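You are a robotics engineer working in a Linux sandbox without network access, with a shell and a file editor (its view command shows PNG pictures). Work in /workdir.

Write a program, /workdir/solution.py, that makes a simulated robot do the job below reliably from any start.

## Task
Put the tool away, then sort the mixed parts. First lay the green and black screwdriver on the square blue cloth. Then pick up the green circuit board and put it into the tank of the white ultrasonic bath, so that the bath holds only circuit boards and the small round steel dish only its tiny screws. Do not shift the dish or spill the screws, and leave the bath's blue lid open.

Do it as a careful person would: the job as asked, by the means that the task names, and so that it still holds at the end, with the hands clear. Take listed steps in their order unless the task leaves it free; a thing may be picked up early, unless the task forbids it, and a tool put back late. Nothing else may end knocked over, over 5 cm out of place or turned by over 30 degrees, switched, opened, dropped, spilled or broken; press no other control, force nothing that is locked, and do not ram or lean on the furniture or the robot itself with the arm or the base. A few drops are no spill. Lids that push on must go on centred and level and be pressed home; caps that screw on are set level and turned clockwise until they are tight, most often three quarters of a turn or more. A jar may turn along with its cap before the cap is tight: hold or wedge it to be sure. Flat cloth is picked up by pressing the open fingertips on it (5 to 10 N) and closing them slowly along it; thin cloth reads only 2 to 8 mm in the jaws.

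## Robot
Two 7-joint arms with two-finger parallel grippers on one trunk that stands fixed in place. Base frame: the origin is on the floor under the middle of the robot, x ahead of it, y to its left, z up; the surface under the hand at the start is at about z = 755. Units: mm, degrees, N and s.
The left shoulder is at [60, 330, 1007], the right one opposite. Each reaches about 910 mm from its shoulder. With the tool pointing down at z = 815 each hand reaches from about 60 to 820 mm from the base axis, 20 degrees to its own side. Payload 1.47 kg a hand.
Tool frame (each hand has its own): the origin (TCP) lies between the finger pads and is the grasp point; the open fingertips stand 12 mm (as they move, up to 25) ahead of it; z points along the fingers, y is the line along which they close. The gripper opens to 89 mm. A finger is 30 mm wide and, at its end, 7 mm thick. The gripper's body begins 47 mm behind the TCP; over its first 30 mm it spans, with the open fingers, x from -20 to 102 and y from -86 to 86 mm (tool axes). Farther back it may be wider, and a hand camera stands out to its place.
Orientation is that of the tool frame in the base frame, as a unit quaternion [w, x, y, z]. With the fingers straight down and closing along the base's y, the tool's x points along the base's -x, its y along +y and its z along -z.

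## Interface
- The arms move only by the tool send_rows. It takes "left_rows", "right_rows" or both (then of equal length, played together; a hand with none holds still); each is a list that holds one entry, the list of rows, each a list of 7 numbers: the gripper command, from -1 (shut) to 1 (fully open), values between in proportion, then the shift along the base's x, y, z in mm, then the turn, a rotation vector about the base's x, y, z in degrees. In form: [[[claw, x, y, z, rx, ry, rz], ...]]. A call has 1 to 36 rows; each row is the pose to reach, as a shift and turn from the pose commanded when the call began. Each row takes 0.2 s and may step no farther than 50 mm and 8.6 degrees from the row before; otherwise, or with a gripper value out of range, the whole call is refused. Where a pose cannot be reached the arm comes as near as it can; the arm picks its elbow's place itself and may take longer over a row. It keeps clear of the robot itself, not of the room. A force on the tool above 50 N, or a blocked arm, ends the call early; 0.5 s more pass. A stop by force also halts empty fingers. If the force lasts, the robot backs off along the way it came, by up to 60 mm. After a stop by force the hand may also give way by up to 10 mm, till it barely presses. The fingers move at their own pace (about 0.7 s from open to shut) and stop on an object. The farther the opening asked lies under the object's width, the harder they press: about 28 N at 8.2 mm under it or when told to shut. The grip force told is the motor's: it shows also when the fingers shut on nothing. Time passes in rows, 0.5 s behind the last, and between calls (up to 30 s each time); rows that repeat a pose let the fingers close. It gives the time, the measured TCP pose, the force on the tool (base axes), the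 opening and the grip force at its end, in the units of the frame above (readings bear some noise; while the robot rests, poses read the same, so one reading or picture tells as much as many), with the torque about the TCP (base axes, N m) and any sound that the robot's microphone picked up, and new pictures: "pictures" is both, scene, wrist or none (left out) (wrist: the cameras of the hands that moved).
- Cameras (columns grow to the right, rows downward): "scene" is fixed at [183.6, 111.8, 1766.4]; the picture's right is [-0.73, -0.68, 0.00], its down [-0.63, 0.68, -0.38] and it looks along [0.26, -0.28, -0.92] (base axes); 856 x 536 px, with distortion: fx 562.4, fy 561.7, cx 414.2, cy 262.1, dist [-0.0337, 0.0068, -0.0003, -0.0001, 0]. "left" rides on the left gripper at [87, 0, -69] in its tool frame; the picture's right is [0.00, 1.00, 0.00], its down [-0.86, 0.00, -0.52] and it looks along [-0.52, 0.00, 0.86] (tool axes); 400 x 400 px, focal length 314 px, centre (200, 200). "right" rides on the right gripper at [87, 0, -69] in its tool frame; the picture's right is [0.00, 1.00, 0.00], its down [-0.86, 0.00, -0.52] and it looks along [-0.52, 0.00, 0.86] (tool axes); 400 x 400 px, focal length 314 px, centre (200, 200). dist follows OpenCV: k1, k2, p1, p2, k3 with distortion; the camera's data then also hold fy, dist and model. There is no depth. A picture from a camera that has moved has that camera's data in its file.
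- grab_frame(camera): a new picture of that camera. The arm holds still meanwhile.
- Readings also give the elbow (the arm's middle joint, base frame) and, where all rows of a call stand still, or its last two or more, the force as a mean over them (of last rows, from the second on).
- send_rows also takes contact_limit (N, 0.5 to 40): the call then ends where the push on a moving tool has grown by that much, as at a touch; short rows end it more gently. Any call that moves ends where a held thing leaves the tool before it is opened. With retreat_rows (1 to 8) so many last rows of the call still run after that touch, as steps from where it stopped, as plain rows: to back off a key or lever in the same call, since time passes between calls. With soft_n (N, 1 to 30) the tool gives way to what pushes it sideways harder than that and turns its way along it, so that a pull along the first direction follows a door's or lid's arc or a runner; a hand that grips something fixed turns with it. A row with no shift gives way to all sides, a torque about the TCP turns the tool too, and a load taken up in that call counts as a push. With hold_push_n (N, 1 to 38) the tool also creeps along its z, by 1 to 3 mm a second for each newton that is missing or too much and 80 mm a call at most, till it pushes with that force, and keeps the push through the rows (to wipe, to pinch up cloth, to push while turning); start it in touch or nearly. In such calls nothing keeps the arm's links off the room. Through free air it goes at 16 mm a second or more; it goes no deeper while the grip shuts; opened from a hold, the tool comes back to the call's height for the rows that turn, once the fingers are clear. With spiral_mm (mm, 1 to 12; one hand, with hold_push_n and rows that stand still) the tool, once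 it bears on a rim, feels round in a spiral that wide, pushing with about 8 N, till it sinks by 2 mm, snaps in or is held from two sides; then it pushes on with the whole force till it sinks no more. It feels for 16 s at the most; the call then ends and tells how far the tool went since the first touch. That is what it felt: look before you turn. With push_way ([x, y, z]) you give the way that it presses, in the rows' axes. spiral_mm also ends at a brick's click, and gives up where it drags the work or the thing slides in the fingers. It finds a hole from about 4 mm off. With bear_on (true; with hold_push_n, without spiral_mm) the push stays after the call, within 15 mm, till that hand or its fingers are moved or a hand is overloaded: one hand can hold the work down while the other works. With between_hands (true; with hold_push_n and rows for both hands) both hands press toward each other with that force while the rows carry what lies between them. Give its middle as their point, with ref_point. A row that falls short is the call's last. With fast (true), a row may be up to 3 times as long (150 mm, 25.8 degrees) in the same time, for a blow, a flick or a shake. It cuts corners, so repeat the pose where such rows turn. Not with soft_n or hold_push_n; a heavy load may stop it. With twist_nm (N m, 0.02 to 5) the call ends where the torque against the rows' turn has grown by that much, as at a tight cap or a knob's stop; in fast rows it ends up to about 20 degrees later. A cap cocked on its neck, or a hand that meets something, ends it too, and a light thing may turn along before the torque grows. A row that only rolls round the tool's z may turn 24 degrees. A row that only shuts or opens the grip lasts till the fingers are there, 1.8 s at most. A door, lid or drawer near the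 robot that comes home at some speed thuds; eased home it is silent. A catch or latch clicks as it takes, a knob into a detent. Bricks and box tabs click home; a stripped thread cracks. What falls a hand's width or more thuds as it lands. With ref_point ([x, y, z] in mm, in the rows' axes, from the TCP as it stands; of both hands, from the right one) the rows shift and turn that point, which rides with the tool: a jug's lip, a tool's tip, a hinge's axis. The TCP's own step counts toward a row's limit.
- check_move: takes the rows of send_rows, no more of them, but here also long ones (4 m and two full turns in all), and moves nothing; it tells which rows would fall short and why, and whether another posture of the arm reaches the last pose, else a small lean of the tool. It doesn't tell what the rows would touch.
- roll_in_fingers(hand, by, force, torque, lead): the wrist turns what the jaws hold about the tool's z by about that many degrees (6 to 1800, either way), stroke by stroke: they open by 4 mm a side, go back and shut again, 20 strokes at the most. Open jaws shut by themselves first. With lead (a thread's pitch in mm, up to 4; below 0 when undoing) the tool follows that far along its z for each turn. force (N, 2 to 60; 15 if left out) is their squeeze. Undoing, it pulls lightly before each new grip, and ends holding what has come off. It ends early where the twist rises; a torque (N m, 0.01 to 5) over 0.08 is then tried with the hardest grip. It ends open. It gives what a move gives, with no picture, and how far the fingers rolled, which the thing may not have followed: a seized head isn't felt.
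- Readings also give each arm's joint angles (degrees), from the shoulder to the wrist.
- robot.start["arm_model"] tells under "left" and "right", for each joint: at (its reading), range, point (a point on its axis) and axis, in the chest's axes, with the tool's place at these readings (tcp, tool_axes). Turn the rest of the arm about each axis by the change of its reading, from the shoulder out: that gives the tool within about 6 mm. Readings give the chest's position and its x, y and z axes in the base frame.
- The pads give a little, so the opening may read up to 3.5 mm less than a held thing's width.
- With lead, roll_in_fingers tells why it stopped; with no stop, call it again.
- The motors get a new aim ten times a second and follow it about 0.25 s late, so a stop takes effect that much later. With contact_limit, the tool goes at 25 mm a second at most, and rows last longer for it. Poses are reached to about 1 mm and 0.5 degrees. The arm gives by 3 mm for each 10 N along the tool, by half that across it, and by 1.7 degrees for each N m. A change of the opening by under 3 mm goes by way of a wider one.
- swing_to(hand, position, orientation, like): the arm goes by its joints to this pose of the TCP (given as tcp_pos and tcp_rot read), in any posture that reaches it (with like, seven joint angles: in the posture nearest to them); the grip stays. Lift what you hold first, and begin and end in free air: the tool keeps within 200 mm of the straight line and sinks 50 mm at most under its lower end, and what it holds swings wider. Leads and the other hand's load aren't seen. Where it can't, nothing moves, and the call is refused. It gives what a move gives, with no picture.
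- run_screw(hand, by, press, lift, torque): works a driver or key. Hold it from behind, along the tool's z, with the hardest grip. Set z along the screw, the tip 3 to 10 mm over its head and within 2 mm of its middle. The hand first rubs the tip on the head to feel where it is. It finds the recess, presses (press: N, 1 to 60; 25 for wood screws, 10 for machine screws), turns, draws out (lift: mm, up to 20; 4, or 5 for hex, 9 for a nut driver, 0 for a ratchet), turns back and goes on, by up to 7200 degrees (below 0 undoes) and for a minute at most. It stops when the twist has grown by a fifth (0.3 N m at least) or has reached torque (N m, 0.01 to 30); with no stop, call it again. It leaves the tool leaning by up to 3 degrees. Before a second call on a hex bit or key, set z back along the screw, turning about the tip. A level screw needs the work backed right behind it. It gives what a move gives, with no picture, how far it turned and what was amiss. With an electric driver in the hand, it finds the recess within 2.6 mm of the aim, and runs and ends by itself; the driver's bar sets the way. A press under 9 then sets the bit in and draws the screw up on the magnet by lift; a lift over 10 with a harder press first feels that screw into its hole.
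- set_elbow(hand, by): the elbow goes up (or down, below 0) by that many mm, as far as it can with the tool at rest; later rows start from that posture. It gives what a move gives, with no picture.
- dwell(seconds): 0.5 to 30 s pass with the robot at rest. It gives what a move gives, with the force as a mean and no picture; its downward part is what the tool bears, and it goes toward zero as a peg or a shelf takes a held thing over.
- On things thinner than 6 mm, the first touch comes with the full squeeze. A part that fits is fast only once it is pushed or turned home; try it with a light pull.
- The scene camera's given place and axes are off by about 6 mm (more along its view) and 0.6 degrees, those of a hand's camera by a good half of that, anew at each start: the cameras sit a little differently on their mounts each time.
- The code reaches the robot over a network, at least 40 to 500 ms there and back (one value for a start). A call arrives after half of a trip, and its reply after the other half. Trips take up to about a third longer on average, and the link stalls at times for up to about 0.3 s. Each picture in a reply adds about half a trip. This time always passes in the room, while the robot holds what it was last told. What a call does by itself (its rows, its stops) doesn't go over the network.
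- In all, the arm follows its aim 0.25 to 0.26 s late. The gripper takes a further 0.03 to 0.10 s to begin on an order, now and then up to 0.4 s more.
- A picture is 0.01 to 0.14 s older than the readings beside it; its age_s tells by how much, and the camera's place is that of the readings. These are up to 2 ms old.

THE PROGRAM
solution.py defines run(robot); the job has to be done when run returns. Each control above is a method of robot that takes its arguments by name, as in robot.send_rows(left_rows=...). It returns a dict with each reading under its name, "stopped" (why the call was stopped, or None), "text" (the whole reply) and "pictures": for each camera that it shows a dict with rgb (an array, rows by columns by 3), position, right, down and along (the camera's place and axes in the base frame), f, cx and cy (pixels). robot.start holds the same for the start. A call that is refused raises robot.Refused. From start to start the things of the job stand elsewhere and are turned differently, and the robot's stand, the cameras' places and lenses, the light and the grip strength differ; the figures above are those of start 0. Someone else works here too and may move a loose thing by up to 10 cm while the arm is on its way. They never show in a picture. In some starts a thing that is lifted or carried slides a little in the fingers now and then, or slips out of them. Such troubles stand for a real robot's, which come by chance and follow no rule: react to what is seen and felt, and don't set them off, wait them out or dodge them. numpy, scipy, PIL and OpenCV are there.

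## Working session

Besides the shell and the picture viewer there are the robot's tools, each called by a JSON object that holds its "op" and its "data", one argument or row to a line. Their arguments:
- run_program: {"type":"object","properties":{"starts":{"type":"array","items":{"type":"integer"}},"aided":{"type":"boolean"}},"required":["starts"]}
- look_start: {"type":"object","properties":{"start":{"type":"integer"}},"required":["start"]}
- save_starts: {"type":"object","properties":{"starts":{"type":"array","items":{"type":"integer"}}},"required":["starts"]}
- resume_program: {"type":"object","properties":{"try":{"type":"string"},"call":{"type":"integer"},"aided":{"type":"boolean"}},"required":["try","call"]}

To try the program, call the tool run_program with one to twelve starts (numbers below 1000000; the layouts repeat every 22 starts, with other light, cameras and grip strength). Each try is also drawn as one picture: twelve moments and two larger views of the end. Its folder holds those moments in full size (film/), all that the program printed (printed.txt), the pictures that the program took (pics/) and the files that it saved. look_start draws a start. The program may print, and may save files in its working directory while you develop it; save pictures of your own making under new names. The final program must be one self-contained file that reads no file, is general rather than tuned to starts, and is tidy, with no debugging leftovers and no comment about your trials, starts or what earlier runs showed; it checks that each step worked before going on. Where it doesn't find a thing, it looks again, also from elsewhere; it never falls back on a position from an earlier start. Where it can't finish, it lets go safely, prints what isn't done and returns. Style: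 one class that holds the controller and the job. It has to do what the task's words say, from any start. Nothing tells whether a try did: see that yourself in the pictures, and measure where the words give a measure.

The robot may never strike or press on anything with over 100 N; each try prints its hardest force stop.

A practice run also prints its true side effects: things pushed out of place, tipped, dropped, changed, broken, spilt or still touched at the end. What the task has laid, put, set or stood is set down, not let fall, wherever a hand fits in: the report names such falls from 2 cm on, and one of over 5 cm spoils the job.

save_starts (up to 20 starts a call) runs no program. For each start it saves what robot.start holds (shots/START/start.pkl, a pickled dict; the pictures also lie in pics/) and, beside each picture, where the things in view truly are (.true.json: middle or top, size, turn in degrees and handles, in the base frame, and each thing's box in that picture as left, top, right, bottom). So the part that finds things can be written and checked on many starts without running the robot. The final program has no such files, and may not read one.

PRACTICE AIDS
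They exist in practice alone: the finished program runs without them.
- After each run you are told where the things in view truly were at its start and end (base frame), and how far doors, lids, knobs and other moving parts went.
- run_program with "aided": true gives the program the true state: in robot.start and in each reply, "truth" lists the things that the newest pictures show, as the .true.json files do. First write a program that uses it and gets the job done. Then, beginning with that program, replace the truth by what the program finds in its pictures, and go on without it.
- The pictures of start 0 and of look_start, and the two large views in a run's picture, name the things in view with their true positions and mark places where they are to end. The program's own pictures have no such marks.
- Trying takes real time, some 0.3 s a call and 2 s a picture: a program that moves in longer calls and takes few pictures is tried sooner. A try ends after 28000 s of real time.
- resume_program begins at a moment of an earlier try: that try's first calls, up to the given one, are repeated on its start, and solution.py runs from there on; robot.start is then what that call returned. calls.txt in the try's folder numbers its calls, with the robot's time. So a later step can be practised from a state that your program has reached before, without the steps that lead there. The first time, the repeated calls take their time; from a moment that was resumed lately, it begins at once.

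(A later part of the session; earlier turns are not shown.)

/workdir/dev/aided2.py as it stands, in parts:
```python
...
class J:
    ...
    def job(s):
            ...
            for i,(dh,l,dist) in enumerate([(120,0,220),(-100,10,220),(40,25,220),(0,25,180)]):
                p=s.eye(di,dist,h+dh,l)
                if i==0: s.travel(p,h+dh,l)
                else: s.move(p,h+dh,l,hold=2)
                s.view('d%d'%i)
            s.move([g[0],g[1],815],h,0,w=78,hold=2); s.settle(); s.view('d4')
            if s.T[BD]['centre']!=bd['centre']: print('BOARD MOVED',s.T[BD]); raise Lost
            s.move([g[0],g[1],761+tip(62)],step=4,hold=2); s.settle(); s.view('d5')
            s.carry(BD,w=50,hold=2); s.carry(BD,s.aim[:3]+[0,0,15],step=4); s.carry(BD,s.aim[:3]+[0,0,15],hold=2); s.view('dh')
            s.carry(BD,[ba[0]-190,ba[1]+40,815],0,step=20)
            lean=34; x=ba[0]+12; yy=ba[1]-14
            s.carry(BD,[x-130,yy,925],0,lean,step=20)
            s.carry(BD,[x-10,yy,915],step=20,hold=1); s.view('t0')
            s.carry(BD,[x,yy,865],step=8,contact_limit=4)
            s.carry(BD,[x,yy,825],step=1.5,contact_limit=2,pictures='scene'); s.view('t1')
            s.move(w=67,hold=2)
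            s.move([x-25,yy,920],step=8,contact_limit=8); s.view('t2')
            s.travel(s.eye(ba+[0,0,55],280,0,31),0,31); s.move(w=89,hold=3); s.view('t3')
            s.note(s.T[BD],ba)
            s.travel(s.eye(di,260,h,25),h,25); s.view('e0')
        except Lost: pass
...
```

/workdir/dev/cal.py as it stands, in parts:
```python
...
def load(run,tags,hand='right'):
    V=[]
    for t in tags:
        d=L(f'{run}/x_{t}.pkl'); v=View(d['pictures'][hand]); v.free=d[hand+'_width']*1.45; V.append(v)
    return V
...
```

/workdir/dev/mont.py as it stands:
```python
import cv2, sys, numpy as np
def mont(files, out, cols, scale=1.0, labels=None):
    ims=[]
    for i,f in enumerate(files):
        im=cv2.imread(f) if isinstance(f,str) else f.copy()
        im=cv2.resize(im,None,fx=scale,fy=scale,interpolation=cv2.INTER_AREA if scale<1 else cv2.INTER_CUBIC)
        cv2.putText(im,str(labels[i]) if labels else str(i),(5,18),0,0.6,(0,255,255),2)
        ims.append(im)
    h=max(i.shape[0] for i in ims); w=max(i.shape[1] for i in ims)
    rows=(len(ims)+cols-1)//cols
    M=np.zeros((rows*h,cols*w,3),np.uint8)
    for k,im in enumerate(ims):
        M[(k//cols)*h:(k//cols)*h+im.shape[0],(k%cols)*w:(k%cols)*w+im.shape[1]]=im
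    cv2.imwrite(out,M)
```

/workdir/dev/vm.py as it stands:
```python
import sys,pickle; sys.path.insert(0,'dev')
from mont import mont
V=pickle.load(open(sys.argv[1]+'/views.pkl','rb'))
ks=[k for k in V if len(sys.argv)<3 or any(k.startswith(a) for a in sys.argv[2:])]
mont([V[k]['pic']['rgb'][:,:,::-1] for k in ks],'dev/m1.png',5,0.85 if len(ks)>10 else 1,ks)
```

{"op": "resume_program", "data": {
  "try": "005_start0",
  "call": 13,
  "aided": true
}}

```text
start 0: the program ran to its end; ended at 300 s after 148 calls; force stops 4, the hardest at 57 N; side effects: none; picture: runs/013_start0/film.png
truly, at the start (base frame, mm): green precision screwdriver middle [310.0, -201.0, 761.0], turned 60.0 degrees; blue cleaning cloth middle [572.0, -157.0, 756.0]; green circuit board middle [432.0, 35.0, 772.0], turned 141.0 degrees; ultrasonic bath middle [750.0, -90.0, 810.0], turned -90.0 degrees; blue bottle cap middle [595.0, -285.0, 938.0], turned -90.0 degrees; steel screw dish middle [430.0, 30.0, 763.0], turned 90.0 degrees; test button middle [550.0, 140.0, 775.0], slid to -0.0 (shut 0.0, open 2.0); battery tester middle [570.0, 100.0, 782.0], turned -90.0 degrees; wireless charging pad middle [580.0, 250.0, 770.0], turned -90.0 degrees; distilled water bottle middle [595.0, -285.0, 849.0], turned -90.0 degrees; heat switch middle [672.0, 74.0, 790.0], turned to -12.0 degrees (shut -12.0, open 12.0)
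truly, at the end (base frame, mm): green precision screwdriver middle [310.0, -201.0, 761.0], turned 60.0 degrees; blue cleaning cloth middle [572.0, -157.0, 756.0]; green circuit board middle [395.0, -58.0, 756.0], turned 95.0 degrees; ultrasonic bath middle [750.0, -90.0, 810.0], turned -90.0 degrees; tiny screw middle [425.0, 20.0, 760.0], turned 90.0 degrees; steel screw dish middle [430.0, 30.0, 763.0], turned 90.0 degrees; tiny screw middle [425.0, 40.0, 760.0], turned 90.0 degrees; battery tester middle [570.0, 100.0, 782.0], turned -90.0 degrees; test button middle [550.0, 140.0, 775.0], slid to -0.0 (shut 0.0, open 2.0); heat switch middle [672.0, 74.0, 790.0], turned to -12.0 degrees (shut -12.0, open 12.0); bath start button middle [682.0, -145.0, 809.0], slid to -0.0 (shut 0.0, open 2.0); yellow mask brush middle [513.0, -319.0, 758.0], turned -92.0 degrees; distilled water bottle middle [595.0, -285.0, 849.0], turned -90.0 degrees; top bench pedestal drawer middle [483.0, -130.0, 503.0], slid to 0.0 (shut 0.0, open 455.0); blue bottle cap middle [595.0, -285.0, 938.0], turned -90.0 degrees; wireless charging pad middle [580.0, 250.0, 770.0], turned -90.0 degrees
truly, parts that move: test button slides from 0 (shut) to 2 (open) mm: -0 at the start, -0 to -0 on the way, -0 at the end; heat switch turns from -12 (shut) to 12 (open) degrees: -12 at the start, -12 to -12 on the way, -12 at the end; bath start button slides from 0 (shut) to 2 (open) mm: -0 at the start, -0 to -0 on the way, -0 at the end; top bench pedestal drawer slides from 0 (shut) to 455 (open) mm: 0 at the start, 0 to 0 on the way, 0 at the end; press lid turns from 0 (shut) to 110 (open) degrees: -4 at the start, -4 to -4 on the way, -4 at the end
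0 3 50 0 0 0 z 781.5 781.9 w 41.1 ff 4.4 | lift 41.1 3.7 771.0 0 | after 41.1 4.5 771.0 0
1 3 58 0 0 0 z 780.0 780.3 w 41.6 ff 6.6 | lift 41.6 6.5 771.0 0 | after 41.6 6.2 772.0 0
2 4.5 58 0 0 0 z 780.0 780.5 w 41.7 ff 9.8 | lift 37.3 0.0 756.0 0
3 6 58 0 0 0 z 780.1 781.0 w 36.4 ff 3.0 | lift 35.2 0.1 756.0 0
4 9 58 0 0 0 z 780.3 781.3 w 31.1 ff 2.0 | lift 32.8 0.0 756.0 0
5 3 58 24 12 -22 z 779.8 780.2 w 40.4 ff 4.8 | up 40.4 4.5 767.0 0 | rock 39.2 0.0 756.0 0 | lift 30.4 0.1 756.0 0
6 3 45 24 12 -22 z 812.3 813.0 w 39.3 ff 0.1 | up 39.3 0.0 756.0 0 | rock 39.3 0.0 756.0 0 | lift 30.5 0.0 756.0 0
7 4 45 24 12 -22 z 804.9 804.6 w 38.4 ff 0.0 | up 38.4 0.1 756.0 0 | rock 38.4 0.1 756.0 0 | lift 30.6 0.1 756.0 0
8 3 35 24 12 -22 z 788.8 788.0 w 39.3 ff 0.0 | up 39.3 0.0 756.0 0 | rock 39.3 0.1 756.0 0 | lift 30.5 0.0 756.0 0
9 3 -22 24 16 30 z 782.2 782.8 w 41.0 ff 4.6 | up 41.0 4.8 771.0 0 | rock 40.1 3.7 761.0 8 | lift 29.5 0.1 756.0 0
10 3 -22 24 22 45 z 782.4 782.7 w 40.9 ff 3.7 | up 40.9 4.5 776.0 0 | rock 38.5 0.1 757.0 0 | lift 29.8 0.2 756.0 0
11 4 58 24 12 -22 z 812.1 812.6 w 37.8 ff 0.1 | up 37.8 0.1 756.0 0 | rock 37.8 0.2 756.0 0 | lift 29.6 0.0 756.0 0
```

```bash
cd /workdir; cp dev/aided2.py solution.py
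```

```text
(no output)
```

{"op": "run_program", "data": {
  "starts": [66,69,73],
  "aided": true
}}

```text
start 66: the program ran to its end; ended at 169 s after 88 calls; force stops 0; side effects: none; picture: runs/014_start66/film.png
truly, at the start (base frame, mm): green precision screwdriver middle [310.0, -201.0, 761.0], turned 60.0 degrees; blue cleaning cloth middle [572.0, -157.0, 756.0]; green circuit board middle [432.0, 35.0, 772.0], turned 141.0 degrees; ultrasonic bath middle [750.0, -90.0, 810.0], turned -90.0 degrees; blue bottle cap middle [595.0, -285.0, 938.0], turned -90.0 degrees; steel screw dish middle [430.0, 30.0, 763.0], turned 90.0 degrees; distilled water bottle middle [595.0, -285.0, 849.0], turned -90.0 degrees; test button middle [550.0, 140.0, 775.0], slid to -0.0 (shut 0.0, open 2.0); yellow mask brush middle [513.0, -319.0, 758.0], turned -92.0 degrees; battery tester middle [570.0, 100.0, 782.0], turned -90.0 degrees; solder mask tin middle [560.0, -380.0, 764.0], turned -90.0 degrees; wireless charging pad middle [580.0, 250.0, 770.0], turned -90.0 degrees; heat switch middle [672.0, 74.0, 790.0], turned to -12.0 degrees (shut -12.0, open 12.0)
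truly, at the end (base frame, mm): green precision screwdriver middle [570.0, -159.0, 762.0], turned 135.0 degrees; blue cleaning cloth middle [570.0, -160.0, 756.0]; green circuit board middle [747.0, -104.0, 812.0], turned 91.0 degrees; ultrasonic bath middle [750.0, -90.0, 810.0], turned -90.0 degrees; steel screw dish middle [430.0, 30.0, 763.0], turned 90.0 degrees; test button middle [550.0, 140.0, 775.0], slid to -0.0 (shut 0.0, open 2.0); battery tester middle [570.0, 100.0, 782.0], turned -90.0 degrees; heat switch middle [672.0, 74.0, 790.0], turned to -12.0 degrees (shut -12.0, open 12.0); bath start button middle [682.0, -145.0, 809.0], slid to -0.0 (shut 0.0, open 2.0); blue bottle cap middle [595.0, -285.0, 938.0], turned -90.0 degrees; wireless charging pad middle [580.0, 250.0, 770.0], turned -90.0 degrees; distilled water bottle middle [595.0, -285.0, 849.0], turned -90.0 degrees; blue circuit board middle [750.0, -55.0, 810.0], turned 90.0 degrees; yellow mask brush middle [513.0, -319.0, 758.0], turned -92.0 degrees; screen warming plate middle [750.0, 140.0, 798.0], turned -90.0 degrees; press lid middle [589.0, 415.0, 790.0], turned to -4.0 degrees (shut 0.0, open 110.0)
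truly, parts that move: test button slides from 0 (shut) to 2 (open) mm: -0 at the start, -0 to -0 on the way, -0 at the end; heat switch turns from -12 (shut) to 12 (open) degrees: -12 at the start, -12 to -12 on the way, -12 at the end; press lid turns from 0 (shut) to 110 (open) degrees: -4 at the start, -4 to -4 on the way, -4 at the end; bath start button slides from 0 (shut) to 2 (open) mm: -0 at the start, -0 to -0 on the way, -0 at the end; uv start button slides from 0 (shut) to 2 (open) mm: -0 at the start, -0 to -0 on the way, -0 at the end; bath lid turns from 0 (shut) to 105 (open) degrees: 105 at the start, 105 to 105 on the way, 105 at the end; top bench pedestal drawer slides from 0 (shut) to 455 (open) mm: 0 at the start, 0 to 0 on the way, 0 at the end

start 69: the program ran to its end; ended at 140 s after 92 calls; force stops 0; side effects: none; picture: runs/014_start69/film.png
truly, at the start (base frame, mm): green precision screwdriver middle [408.0, -345.0, 761.0], turned 98.0 degrees; blue cleaning cloth middle [622.0, -157.0, 756.0]; green circuit board middle [482.0, 35.0, 772.0], turned 141.0 degrees; ultrasonic bath middle [800.0, -90.0, 810.0], turned -90.0 degrees; steel screw dish middle [480.0, 30.0, 763.0], turned 90.0 degrees; blue bottle cap middle [645.0, -285.0, 938.0], turned -90.0 degrees; test button middle [600.0, 140.0, 775.0], slid to -0.0 (shut 0.0, open 2.0); battery tester middle [620.0, 100.0, 782.0], turned -90.0 degrees; distilled water bottle middle [645.0, -285.0, 849.0], turned -90.0 degrees; yellow mask brush middle [563.0, -319.0, 758.0], turned -92.0 degrees; heat switch middle [722.0, 74.0, 790.0], turned to -12.0 degrees (shut -12.0, open 12.0); wireless charging pad middle [630.0, 250.0, 770.0], turned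 -90.0 degrees
truly, at the end (base frame, mm): green precision screwdriver middle [622.0, -156.0, 762.0], turned 135.0 degrees; blue cleaning cloth middle [622.0, -157.0, 756.0]; green circuit board middle [801.0, -102.0, 812.0], turned 94.0 degrees; ultrasonic bath middle [800.0, -90.0, 810.0], turned -90.0 degrees; steel screw dish middle [480.0, 30.0, 763.0], turned 90.0 degrees; test button middle [600.0, 140.0, 775.0], slid to -0.0 (shut 0.0, open 2.0); battery tester middle [620.0, 100.0, 782.0], turned -90.0 degrees; heat switch middle [722.0, 74.0, 790.0], turned to -12.0 degrees (shut -12.0, open 12.0); bath start button middle [732.0, -145.0, 809.0], slid to -0.0 (shut 0.0, open 2.0); blue bottle cap middle [645.0, -285.0, 938.0], turned -90.0 degrees; wireless charging pad middle [630.0, 250.0, 770.0], turned -90.0 degrees; distilled water bottle middle [645.0, -285.0, 849.0], turned -90.0 degrees; blue circuit board middle [800.0, -55.0, 810.0], turned 90.0 degrees; yellow mask brush middle [563.0, -319.0, 758.0], turned -92.0 degrees; screen warming plate middle [800.0, 140.0, 798.0], turned -90.0 degrees; solder mask tin middle [610.0, -380.0, 764.0], turned -90.0 degrees
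truly, parts that move: test button slides from 0 (shut) to 2 (open) mm: -0 at the start, -0 to -0 on the way, -0 at the end; heat switch turns from -12 (shut) to 12 (open) degrees: -12 at the start, -12 to -12 on the way, -12 at the end; press lid turns from 0 (shut) to 110 (open) degrees: -4 at the start, -4 to -4 on the way, -4 at the end; bath start button slides from 0 (shut) to 2 (open) mm: -0 at the start, -0 to -0 on the way, -0 at the end; uv start button slides from 0 (shut) to 2 (open) mm: -0 at the start, -0 to -0 on the way, -0 at the end; bath lid turns from 0 (shut) to 105 (open) degrees: 105 at the start, 105 to 105 on the way, 105 at the end
moved 1

start 73: the program ran to its end; ended at 154 s after 104 calls; force stops 0; side effects: none; picture: runs/014_start73/film.png
truly, at the start (base frame, mm): green precision screwdriver middle [386.0, -296.0, 761.0], turned 43.0 degrees; blue cleaning cloth middle [572.0, -157.0, 756.0]; green circuit board middle [432.0, 35.0, 772.0], turned 141.0 degrees; ultrasonic bath middle [750.0, -90.0, 810.0], turned -90.0 degrees; steel screw dish middle [430.0, 30.0, 763.0], turned 90.0 degrees; blue bottle cap middle [595.0, -285.0, 938.0], turned -90.0 degrees; test button middle [550.0, 140.0, 775.0], slid to -0.0 (shut 0.0, open 2.0); battery tester middle [570.0, 100.0, 782.0], turned -90.0 degrees; heat switch middle [672.0, 74.0, 790.0], turned to -12.0 degrees (shut -12.0, open 12.0); distilled water bottle middle [595.0, -285.0, 849.0], turned -90.0 degrees; wireless charging pad middle [580.0, 250.0, 770.0], turned -90.0 degrees; yellow mask brush middle [513.0, -319.0, 758.0], turned -92.0 degrees; bath start button middle [682.0, -145.0, 809.0], slid to -0.0 (shut 0.0, open 2.0); solder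 mask tin middle [560.0, -380.0, 764.0], turned -90.0 degrees; blue circuit board middle [750.0, -55.0, 810.0], turned 90.0 degrees
truly, at the end (base frame, mm): green precision screwdriver middle [571.0, -158.0, 762.0], turned 135.0 degrees; blue cleaning cloth middle [571.0, -159.0, 756.0]; green circuit board middle [749.0, -103.0, 812.0], turned 93.0 degrees; ultrasonic bath middle [750.0, -90.0, 810.0], turned -90.0 degrees; steel screw dish middle [430.0, 30.0, 763.0], turned 90.0 degrees; test button middle [550.0, 140.0, 775.0], slid to -0.0 (shut 0.0, open 2.0); battery tester middle [570.0, 100.0, 782.0], turned -90.0 degrees; heat switch middle [672.0, 74.0, 790.0], turned to -12.0 degrees (shut -12.0, open 12.0); bath start button middle [682.0, -145.0, 809.0], slid to -0.0 (shut 0.0, open 2.0); blue bottle cap middle [595.0, -285.0, 938.0], turned -90.0 degrees; wireless charging pad middle [580.0, 250.0, 770.0], turned -90.0 degrees; distilled water bottle middle [595.0, -285.0, 849.0], turned -90.0 degrees; blue circuit board middle [750.0, -55.0, 810.0], turned 90.0 degrees; yellow mask brush middle [513.0, -319.0, 758.0], turned -92.0 degrees; screen warming plate middle [750.0, 140.0, 798.0], turned -90.0 degrees; press lid middle [589.0, 415.0, 790.0], turned to -4.0 degrees (shut 0.0, open 110.0)
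truly, parts that move: test button slides from 0 (shut) to 2 (open) mm: -0 at the start, -0 to -0 on the way, -0 at the end; heat switch turns from -12 (shut) to 12 (open) degrees: -12 at the start, -12 to -12 on the way, -12 at the end; bath start button slides from 0 (shut) to 2 (open) mm: -0 at the start, -0 to -0 on the way, -0 at the end; press lid turns from 0 (shut) to 110 (open) degrees: -4 at the start, -4 to -4 on the way, -4 at the end; uv start button slides from 0 (shut) to 2 (open) mm: -0 at the start, -0 to -0 on the way, -0 at the end; bath lid turns from 0 (shut) to 105 (open) degrees: 105 at the start, 105 to 105 on the way, 105 at the end; top bench pedestal drawer slides from 0 (shut) to 455 (open) mm: 0 at the start, 0 to 0 on the way, 0 at the end
LOST green precision screwdriver [ 397. -234.  810.  343.    0.] [379.0, -238.0, 761.0]
```

```bash
cd /workdir; tail -22 runs/014_start69/log.txt | cut -c1-175; python dev/vm.py runs/014_start69 t e dh; python -c "
import sys; sys.path.insert(0,'dev')
from mont import mont
import glob,cv2
f=[sorted(glob.glob('runs/014_start%d/pics/*scene.png'%s))[-1] for s in (66,69)]
a=cv2.imread('dev/m1.png'); mont(f,'dev/m2.png',2,1.15); b=cv2.imread('dev/m2.png')
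mont([a,b],'dev/m1.png',1,1,['',''])
"
```

```text
move   t=100.7 [500  55 815  51   0] err [0.4 0.4 0.5 0.1 0. ] q [ 54  33 -15  99  11  50 -17] w 78.0 F [0.4, -0.3, -0.5] 
move   t=103.8 [500  55 781  51   0] err [-0.7 -0.1 -0.2 -0.1  0. ] q [ 53  36 -14 100  12  46 -17] w 77.7 F [0.1, 0.4, 0.1] 
move   t=105.1 [500  55 781  51   0] err [ 0.9  0.4  0.1 -0.1  0. ] q [ 53  36 -14  99  12  46 -17] w 78.1 F [0.4, -0.2, -0.9] 
move   t=106.4 [500  55 781  51   0] err [-0.6 -0.1  0.2 -0.1  0. ] q [ 53  36 -14 100  12  46 -17] w 77.5 F [-0.2, 0.7, 0.3] 
move   t=108.1 [500  55 781  51   0] err [-0.5 -0.1  0.2 -0.1  0. ] q [ 53  36 -14 100  12  46 -17] w 61.7 F [-0.5, 0.1, 0.7] 
move   t=109.5 [500  55 796  51   0] err [-0.   0.2  0.2 -0.1  0. ] q [ 53  35 -14  99  11  47 -17] w 61.7 F [0.8, -0.2, -0.8] 
move   t=110.8 [500  55 811  51   0] err [ 1.3  0.5 -0.8 -0.1  0. ] q [ 53  33 -14  99  10  49 -17] w 61.7 F [0.4, -0.2, -0.5] 
move   t=113.4 [610 -50 815   0   0] err [-0.7 -0.8 -0.3  0.1  0.2] q [ 47  41 -26  89  20  55  15] w 61.7 F [0.1, 0.2, -0.3] 
move   t=115.7 [ 682 -104  925    0   34] err [-1.6 -1.1  0.2  0.2 -0.1] q [ 58  27 -39 109   8  18  20] w 61.7 F [-0.7, 0.2, -0.6] 
move   t=117.9 [ 802 -104  915    0   34] err [-1.  -0.8  0.4  0.2 -0.1] q [ 38  48 -28  74  14  30  14] w 61.7 F [-1.3, -0.2, -0.1] 
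move   t=120.9 [ 812 -104  865    0   34] err [-0.1 -0.3  0.1  0.2 -0.1] q [ 37  54 -27  72  18  26  12] w 61.7 F [-0.1, -1.1, 0.2] 
move   t=123.6 [ 812 -104  825    0   34] err [-0.3  0.1 28.6  0.2 -0.1] q [ 36  55 -27  72  18  25  12] w 61.7 F [0.6, 1.1, 0.9] stopped in row 10 (right hand): the force on 
move   t=125.4 [ 812 -104  854    0   34] err [ 0.   0.   0.   0.2 -0.1] q [ 36  55 -27  72  18  25  12] w 66.8 F [0.3, 0.6, 0.5] 
move   t=128.9 [ 787 -104  920    0   34] err [-0.3 -1.6 -1.7  0.2 -0.1] q [ 41  45 -30  80  16  28  13] w 66.8 F [-0.8, 0.8, 0.8] 
move   t=130.4 [ 787 -104 1040    0   34] err [ 0.4 -1.6 -5.1  0.1 -0.3] q [ 40  40 -31  68  12  44  14] w 66.3 F [0.1, 0.1, 0.2] 
swing  t=132.1 [ 734  -90 1040    0   31] err [-0.2  0.2 -0.1 -0.1 -0.3] q [ 15  28  10  79 -23  47  34] w 66.9 F [0.7, -0.3, -0.1] 
move   t=133.3 [ 734  -90 1039    0   31] err [ 0.  -0.1  0.1 -0.1 -0.3] q [ 15  28  10  79 -22  47  34] w 66.9 F [0.1, 0.6, -0.4] 
move   t=135.0 [ 734  -90 1039    0   31] err [ 0.7 -0.3  0.1 -0.1 -0.3] q [ 15  28  10  79 -22  47  34] w 88.6 F [-0.1, -0.3, 0.7] 
{'name': 'green circuit board', 'centre': [801.0, -102.0, 812.0], 'size': [62.0, 42.0, 3.0], 'yaw': 94.0, 'tilt': 3, 'foot_top_z': [809.0, 815.0]} [800. -90. 810.]
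move   t=136.1 [ 734  -90 1040    0   31] err [ 0.   0.1  0.4 -0.1 -0.3] q [ 15  28  10  79 -22  47  34] w 88.6 F [0.0, -0.2, -0.6] 
swing  t=138.1 [ 450   -7 1040   51   25] err [-0.6  0.3 -0.5 -0.3  0.2] q [ 17 -12  20 126  15  42 -23] w 88.6 F [-0.1, -0.3, -0.2] 
move   t=139.8 [450  -7 923  51  25] err [-2.9 -0.4 -0.6 -0.4 -0. ] q [ 18  -3  21 138  17  22 -25] w 88.6 F [-0.5, 0.4, -0.9] 
```

View /workdir/dev/m1.png

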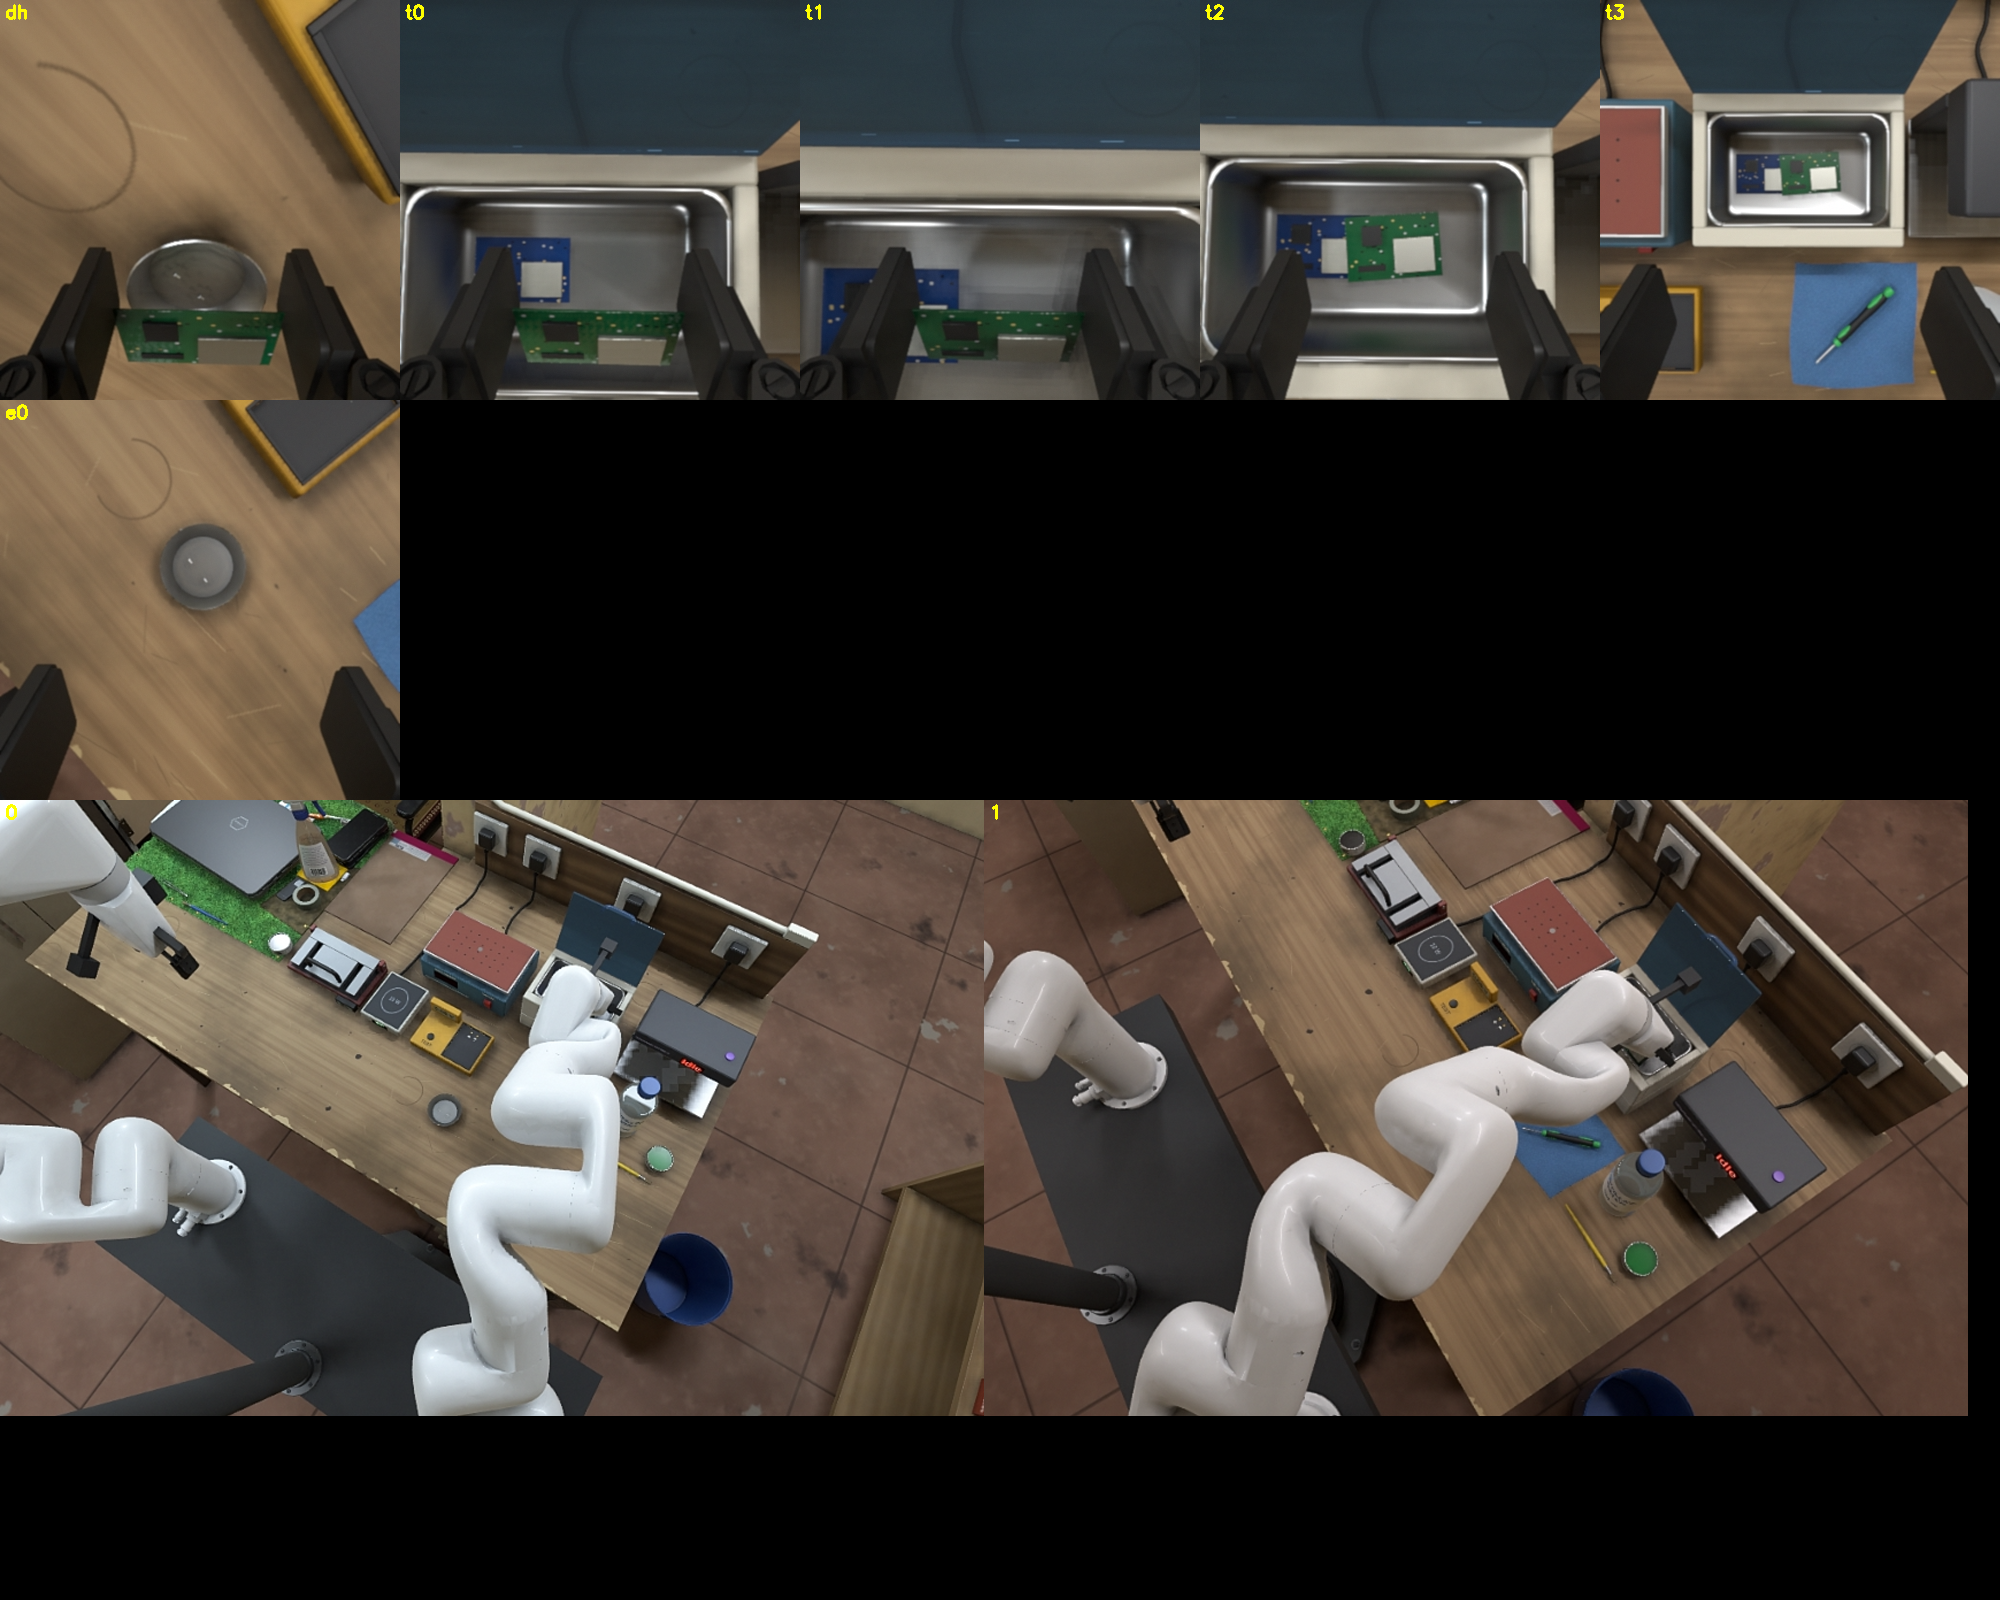

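```bash
cd /workdir; grep -h " 825 " runs/014_start*/log.txt | cut -c1-200; python - <<'E'
import pickle,numpy as np,sys
sys.path.insert(0,'dev')
for s in (66,69,73):
    V=pickle.load(open(f'runs/014_start{s}/views.pkl','rb'))
    for k in ('t0','t1'):
        b=V[k]['truth']['green circuit board']; print(s,k,V[k]['tcp'],b['centre'],b['tilt'],b['foot_top_z'],V[k]['truth']['ultrasonic bath']['centre'],V[k]['truth']['blue circuit board']['foot_top_z'])
E
cat runs/014_start73/log.txt | sed -n 13,30p | cut -c1-190
```

```text
move   t=147.6 [ 762 -104  825    0   34] err [ 0.1  0.3 20.4 -0.  -0.2] q [ 38  46 -23  89   8  16  19] w 62.0 F [-0.1, 0.2, 0.6] stopped in row 16 (right hand): the force on the tool changed by as m
move   t=123.6 [ 812 -104  825    0   34] err [-0.3  0.1 28.6  0.2 -0.1] q [ 36  55 -27  72  18  25  12] w 61.7 F [0.6, 1.1, 0.9] stopped in row 10 (right hand): the force on the tool changed by as mu
move   t=138.7 [ 762 -104  825    0   34] err [ 0.5  0.3 22.3  0.3 -0. ] q [ 38  46 -24  89   8  16  19] w 61.6 F [0.3, -0.6, 0.4] stopped in row 14 (right hand): the force on the tool changed by as m
66 t0 [752.1, -104.2, 914.4] [734.0, -104.0, 892.0] 34 [878.0, 905.0] [750.0, -90.0, 810.0] [809.0, 812.0]
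66 t1 [762.1, -103.7, 845.4] [745.0, -104.0, 822.0] 34 [809.0, 835.0] [750.0, -90.0, 810.0] [809.0, 812.0]
69 t0 [801.0, -104.8, 915.4] [786.0, -105.0, 890.0] 43 [874.0, 906.0] [800.0, -90.0, 810.0] [809.0, 812.0]
69 t1 [811.7, -103.9, 853.6] [797.0, -104.0, 828.0] 45 [811.0, 844.0] [800.0, -90.0, 810.0] [809.0, 812.0]
73 t0 [751.4, -104.4, 914.4] [735.0, -105.0, 892.0] 34 [878.0, 905.0] [750.0, -90.0, 810.0] [809.0, 812.0]
73 t1 [762.5, -103.7, 847.3] [746.0, -104.0, 824.0] 36 [810.0, 837.0] [750.0, -90.0, 810.0] [809.0, 812.0]
swing  t= 31.6 [ 376 -306 1040  223    0] err [-0.2 -0.2 -0.1 -0.  -0.1] q [  2 -32   2 134   1  78 140] w 89.2 F [0.6, 1.0, 0.0] 
move   t= 33.4 [ 376 -306  900  223    0] err [-0.2 -1.2  0.3  0.2  0. ] q [  1 -25   3 153   2  53 139] w 89.2 F [0.6, -0.5, 0.2] 
move   t= 34.9 [ 376 -306  820  223    0] err [ 0.2 -1.3  1.5  0.2  0. ] q [  0 -14   4 159   2  35 139] w 89.2 F [-0.5, 0.5, 0.1] 
move   t= 36.3 [ 376 -306  790  223    0] err [ 1.1  0.   0.8  0.3 -0.3] q [  0  -8   4 160   2  28 140] w 36.8 F [0.0, -0.4, -0.9] 
move   t= 38.4 [ 376 -306  765  223    0] err [ 0.1 -0.1 14.5  0.3 -0.3] q [  0  -5   4 160   2  25 140] w 36.0 F [-0.5, 1.0, 0.0] stopped in row 8 (right hand): the force on the tool change
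move   t= 39.4 [ 376 -306  781  223    0] err [ 0.2 -0.3 -0.4  0.3 -0.3] q [  0  -6   4 160   2  25 140] w 36.4 F [0.0, 0.0, 1.0] 
move   t= 40.8 [ 376 -306  781  223    0] err [ 0.2 -0.3 -0.4  0.3 -0.3] q [  0  -6   4 160   2  25 140] w 11.8 F [0.2, -0.5, 0.4] 
move   t= 42.2 [ 376 -306  811  223    0] err [-0.6 -0.3 -0.1  0.2 -0.3] q [  0 -12   4 160   2  32 139] w 11.8 F [0.3, -0.1, -0.1] 
move   t= 46.2 [ 422 -147  810  495    0] err [ -25.   -87.4    0.2 -151.6    0. ] q [ 16  -5   0 153   0  33  33] w 0.0 F [0.5, -0.9, -0.1] stopped in row 17 (right hand): the held thing le
move   t= 47.6 [ 397 -234  810  343    0] err [-0.1  0.   0.1  0.   0. ] q [ 16  -5   0 153   0  33  33] w 0.0 F [0.5, -0.6, 0.2] 
LOST {'name': 'green precision screwdriver', 'centre': [379.0, -238.0, 761.0], 'size': [127.0, 12.0, 12.0], 'yaw': 136.0, 'tilt': 0, 'foot_top_z': [755.0, 767.0]}
move   t= 49.4 [ 397 -234  960  343    0] err [ 0.2 -2.7 -0.3  0.   0. ] q [ 15 -23   0 140   0  62  32] w 89.1 F [-0.7, -0.4, -0.3] 
move   t= 50.5 [ 397 -234 1040  343    0] err [ 0.7 -1.5 -2.1 -0.  -0. ] q [ 15 -25   1 129   0  76  32] w 89.1 F [0.3, 0.9, -0.3] 
swing  t= 54.3 [ 389 -248 1040  136    0] err [-0.1  0.2 -0.1 -0.   0.1] q [  16  -28   -2  131   -1   76 -121] w 89.1 F [0.4, -0.5, -0.1] 
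move   t= 56.1 [ 389 -248  900  136    0] err [ 0.8 -0.5  1.1 -0.2  0.1] q [  15  -20   -1  149    0   52 -122] w 89.1 F [-0.2, -0.5, 0.9] 
move   t= 57.6 [ 389 -248  820  136    0] err [ 0.4  0.1  0.8 -0.2  0.1] q [  16   -9   -2  155    0   35 -122] w 89.1 F [-0.2, 0.4, 0.4] 
move   t= 59.0 [ 389 -248  790  136    0] err [-1.1  0.5  0.5 -0.2  0.1] q [  16   -4   -2  156    0   28 -122] w 35.6 F [-0.5, 0.6, 0.0] 
move   t= 61.1 [ 389 -248  765  136    0] err [ 0.  -0.4 14.6 -0.2  0.1] q [  16   -2   -2  156    0   26 -122] w 35.6 F [0.0, 0.3, 0.5] stopped in row 7 (right hand): the force on the tool 
```

```bash
cd /workdir; sed -i 's/s.carry(BD,s.aim\[:3\]+\[0,0,15\],hold=2)/s.carry(BD,s.aim[:3]+[0,0,8],hold=2)/; s/ba\[1\]+40,815\]/ba[1]+40,804]/; s/\[x-130,yy,925\]/[x-130,yy,935]/; s/\[x-10,yy,915\]/[x-10,yy,932]/; s/\[x,yy,865\],step=8/[x,yy,872],step=8/' dev/aided2.py; cp dev/aided2.py solution.py
```

```text
(no output)
```

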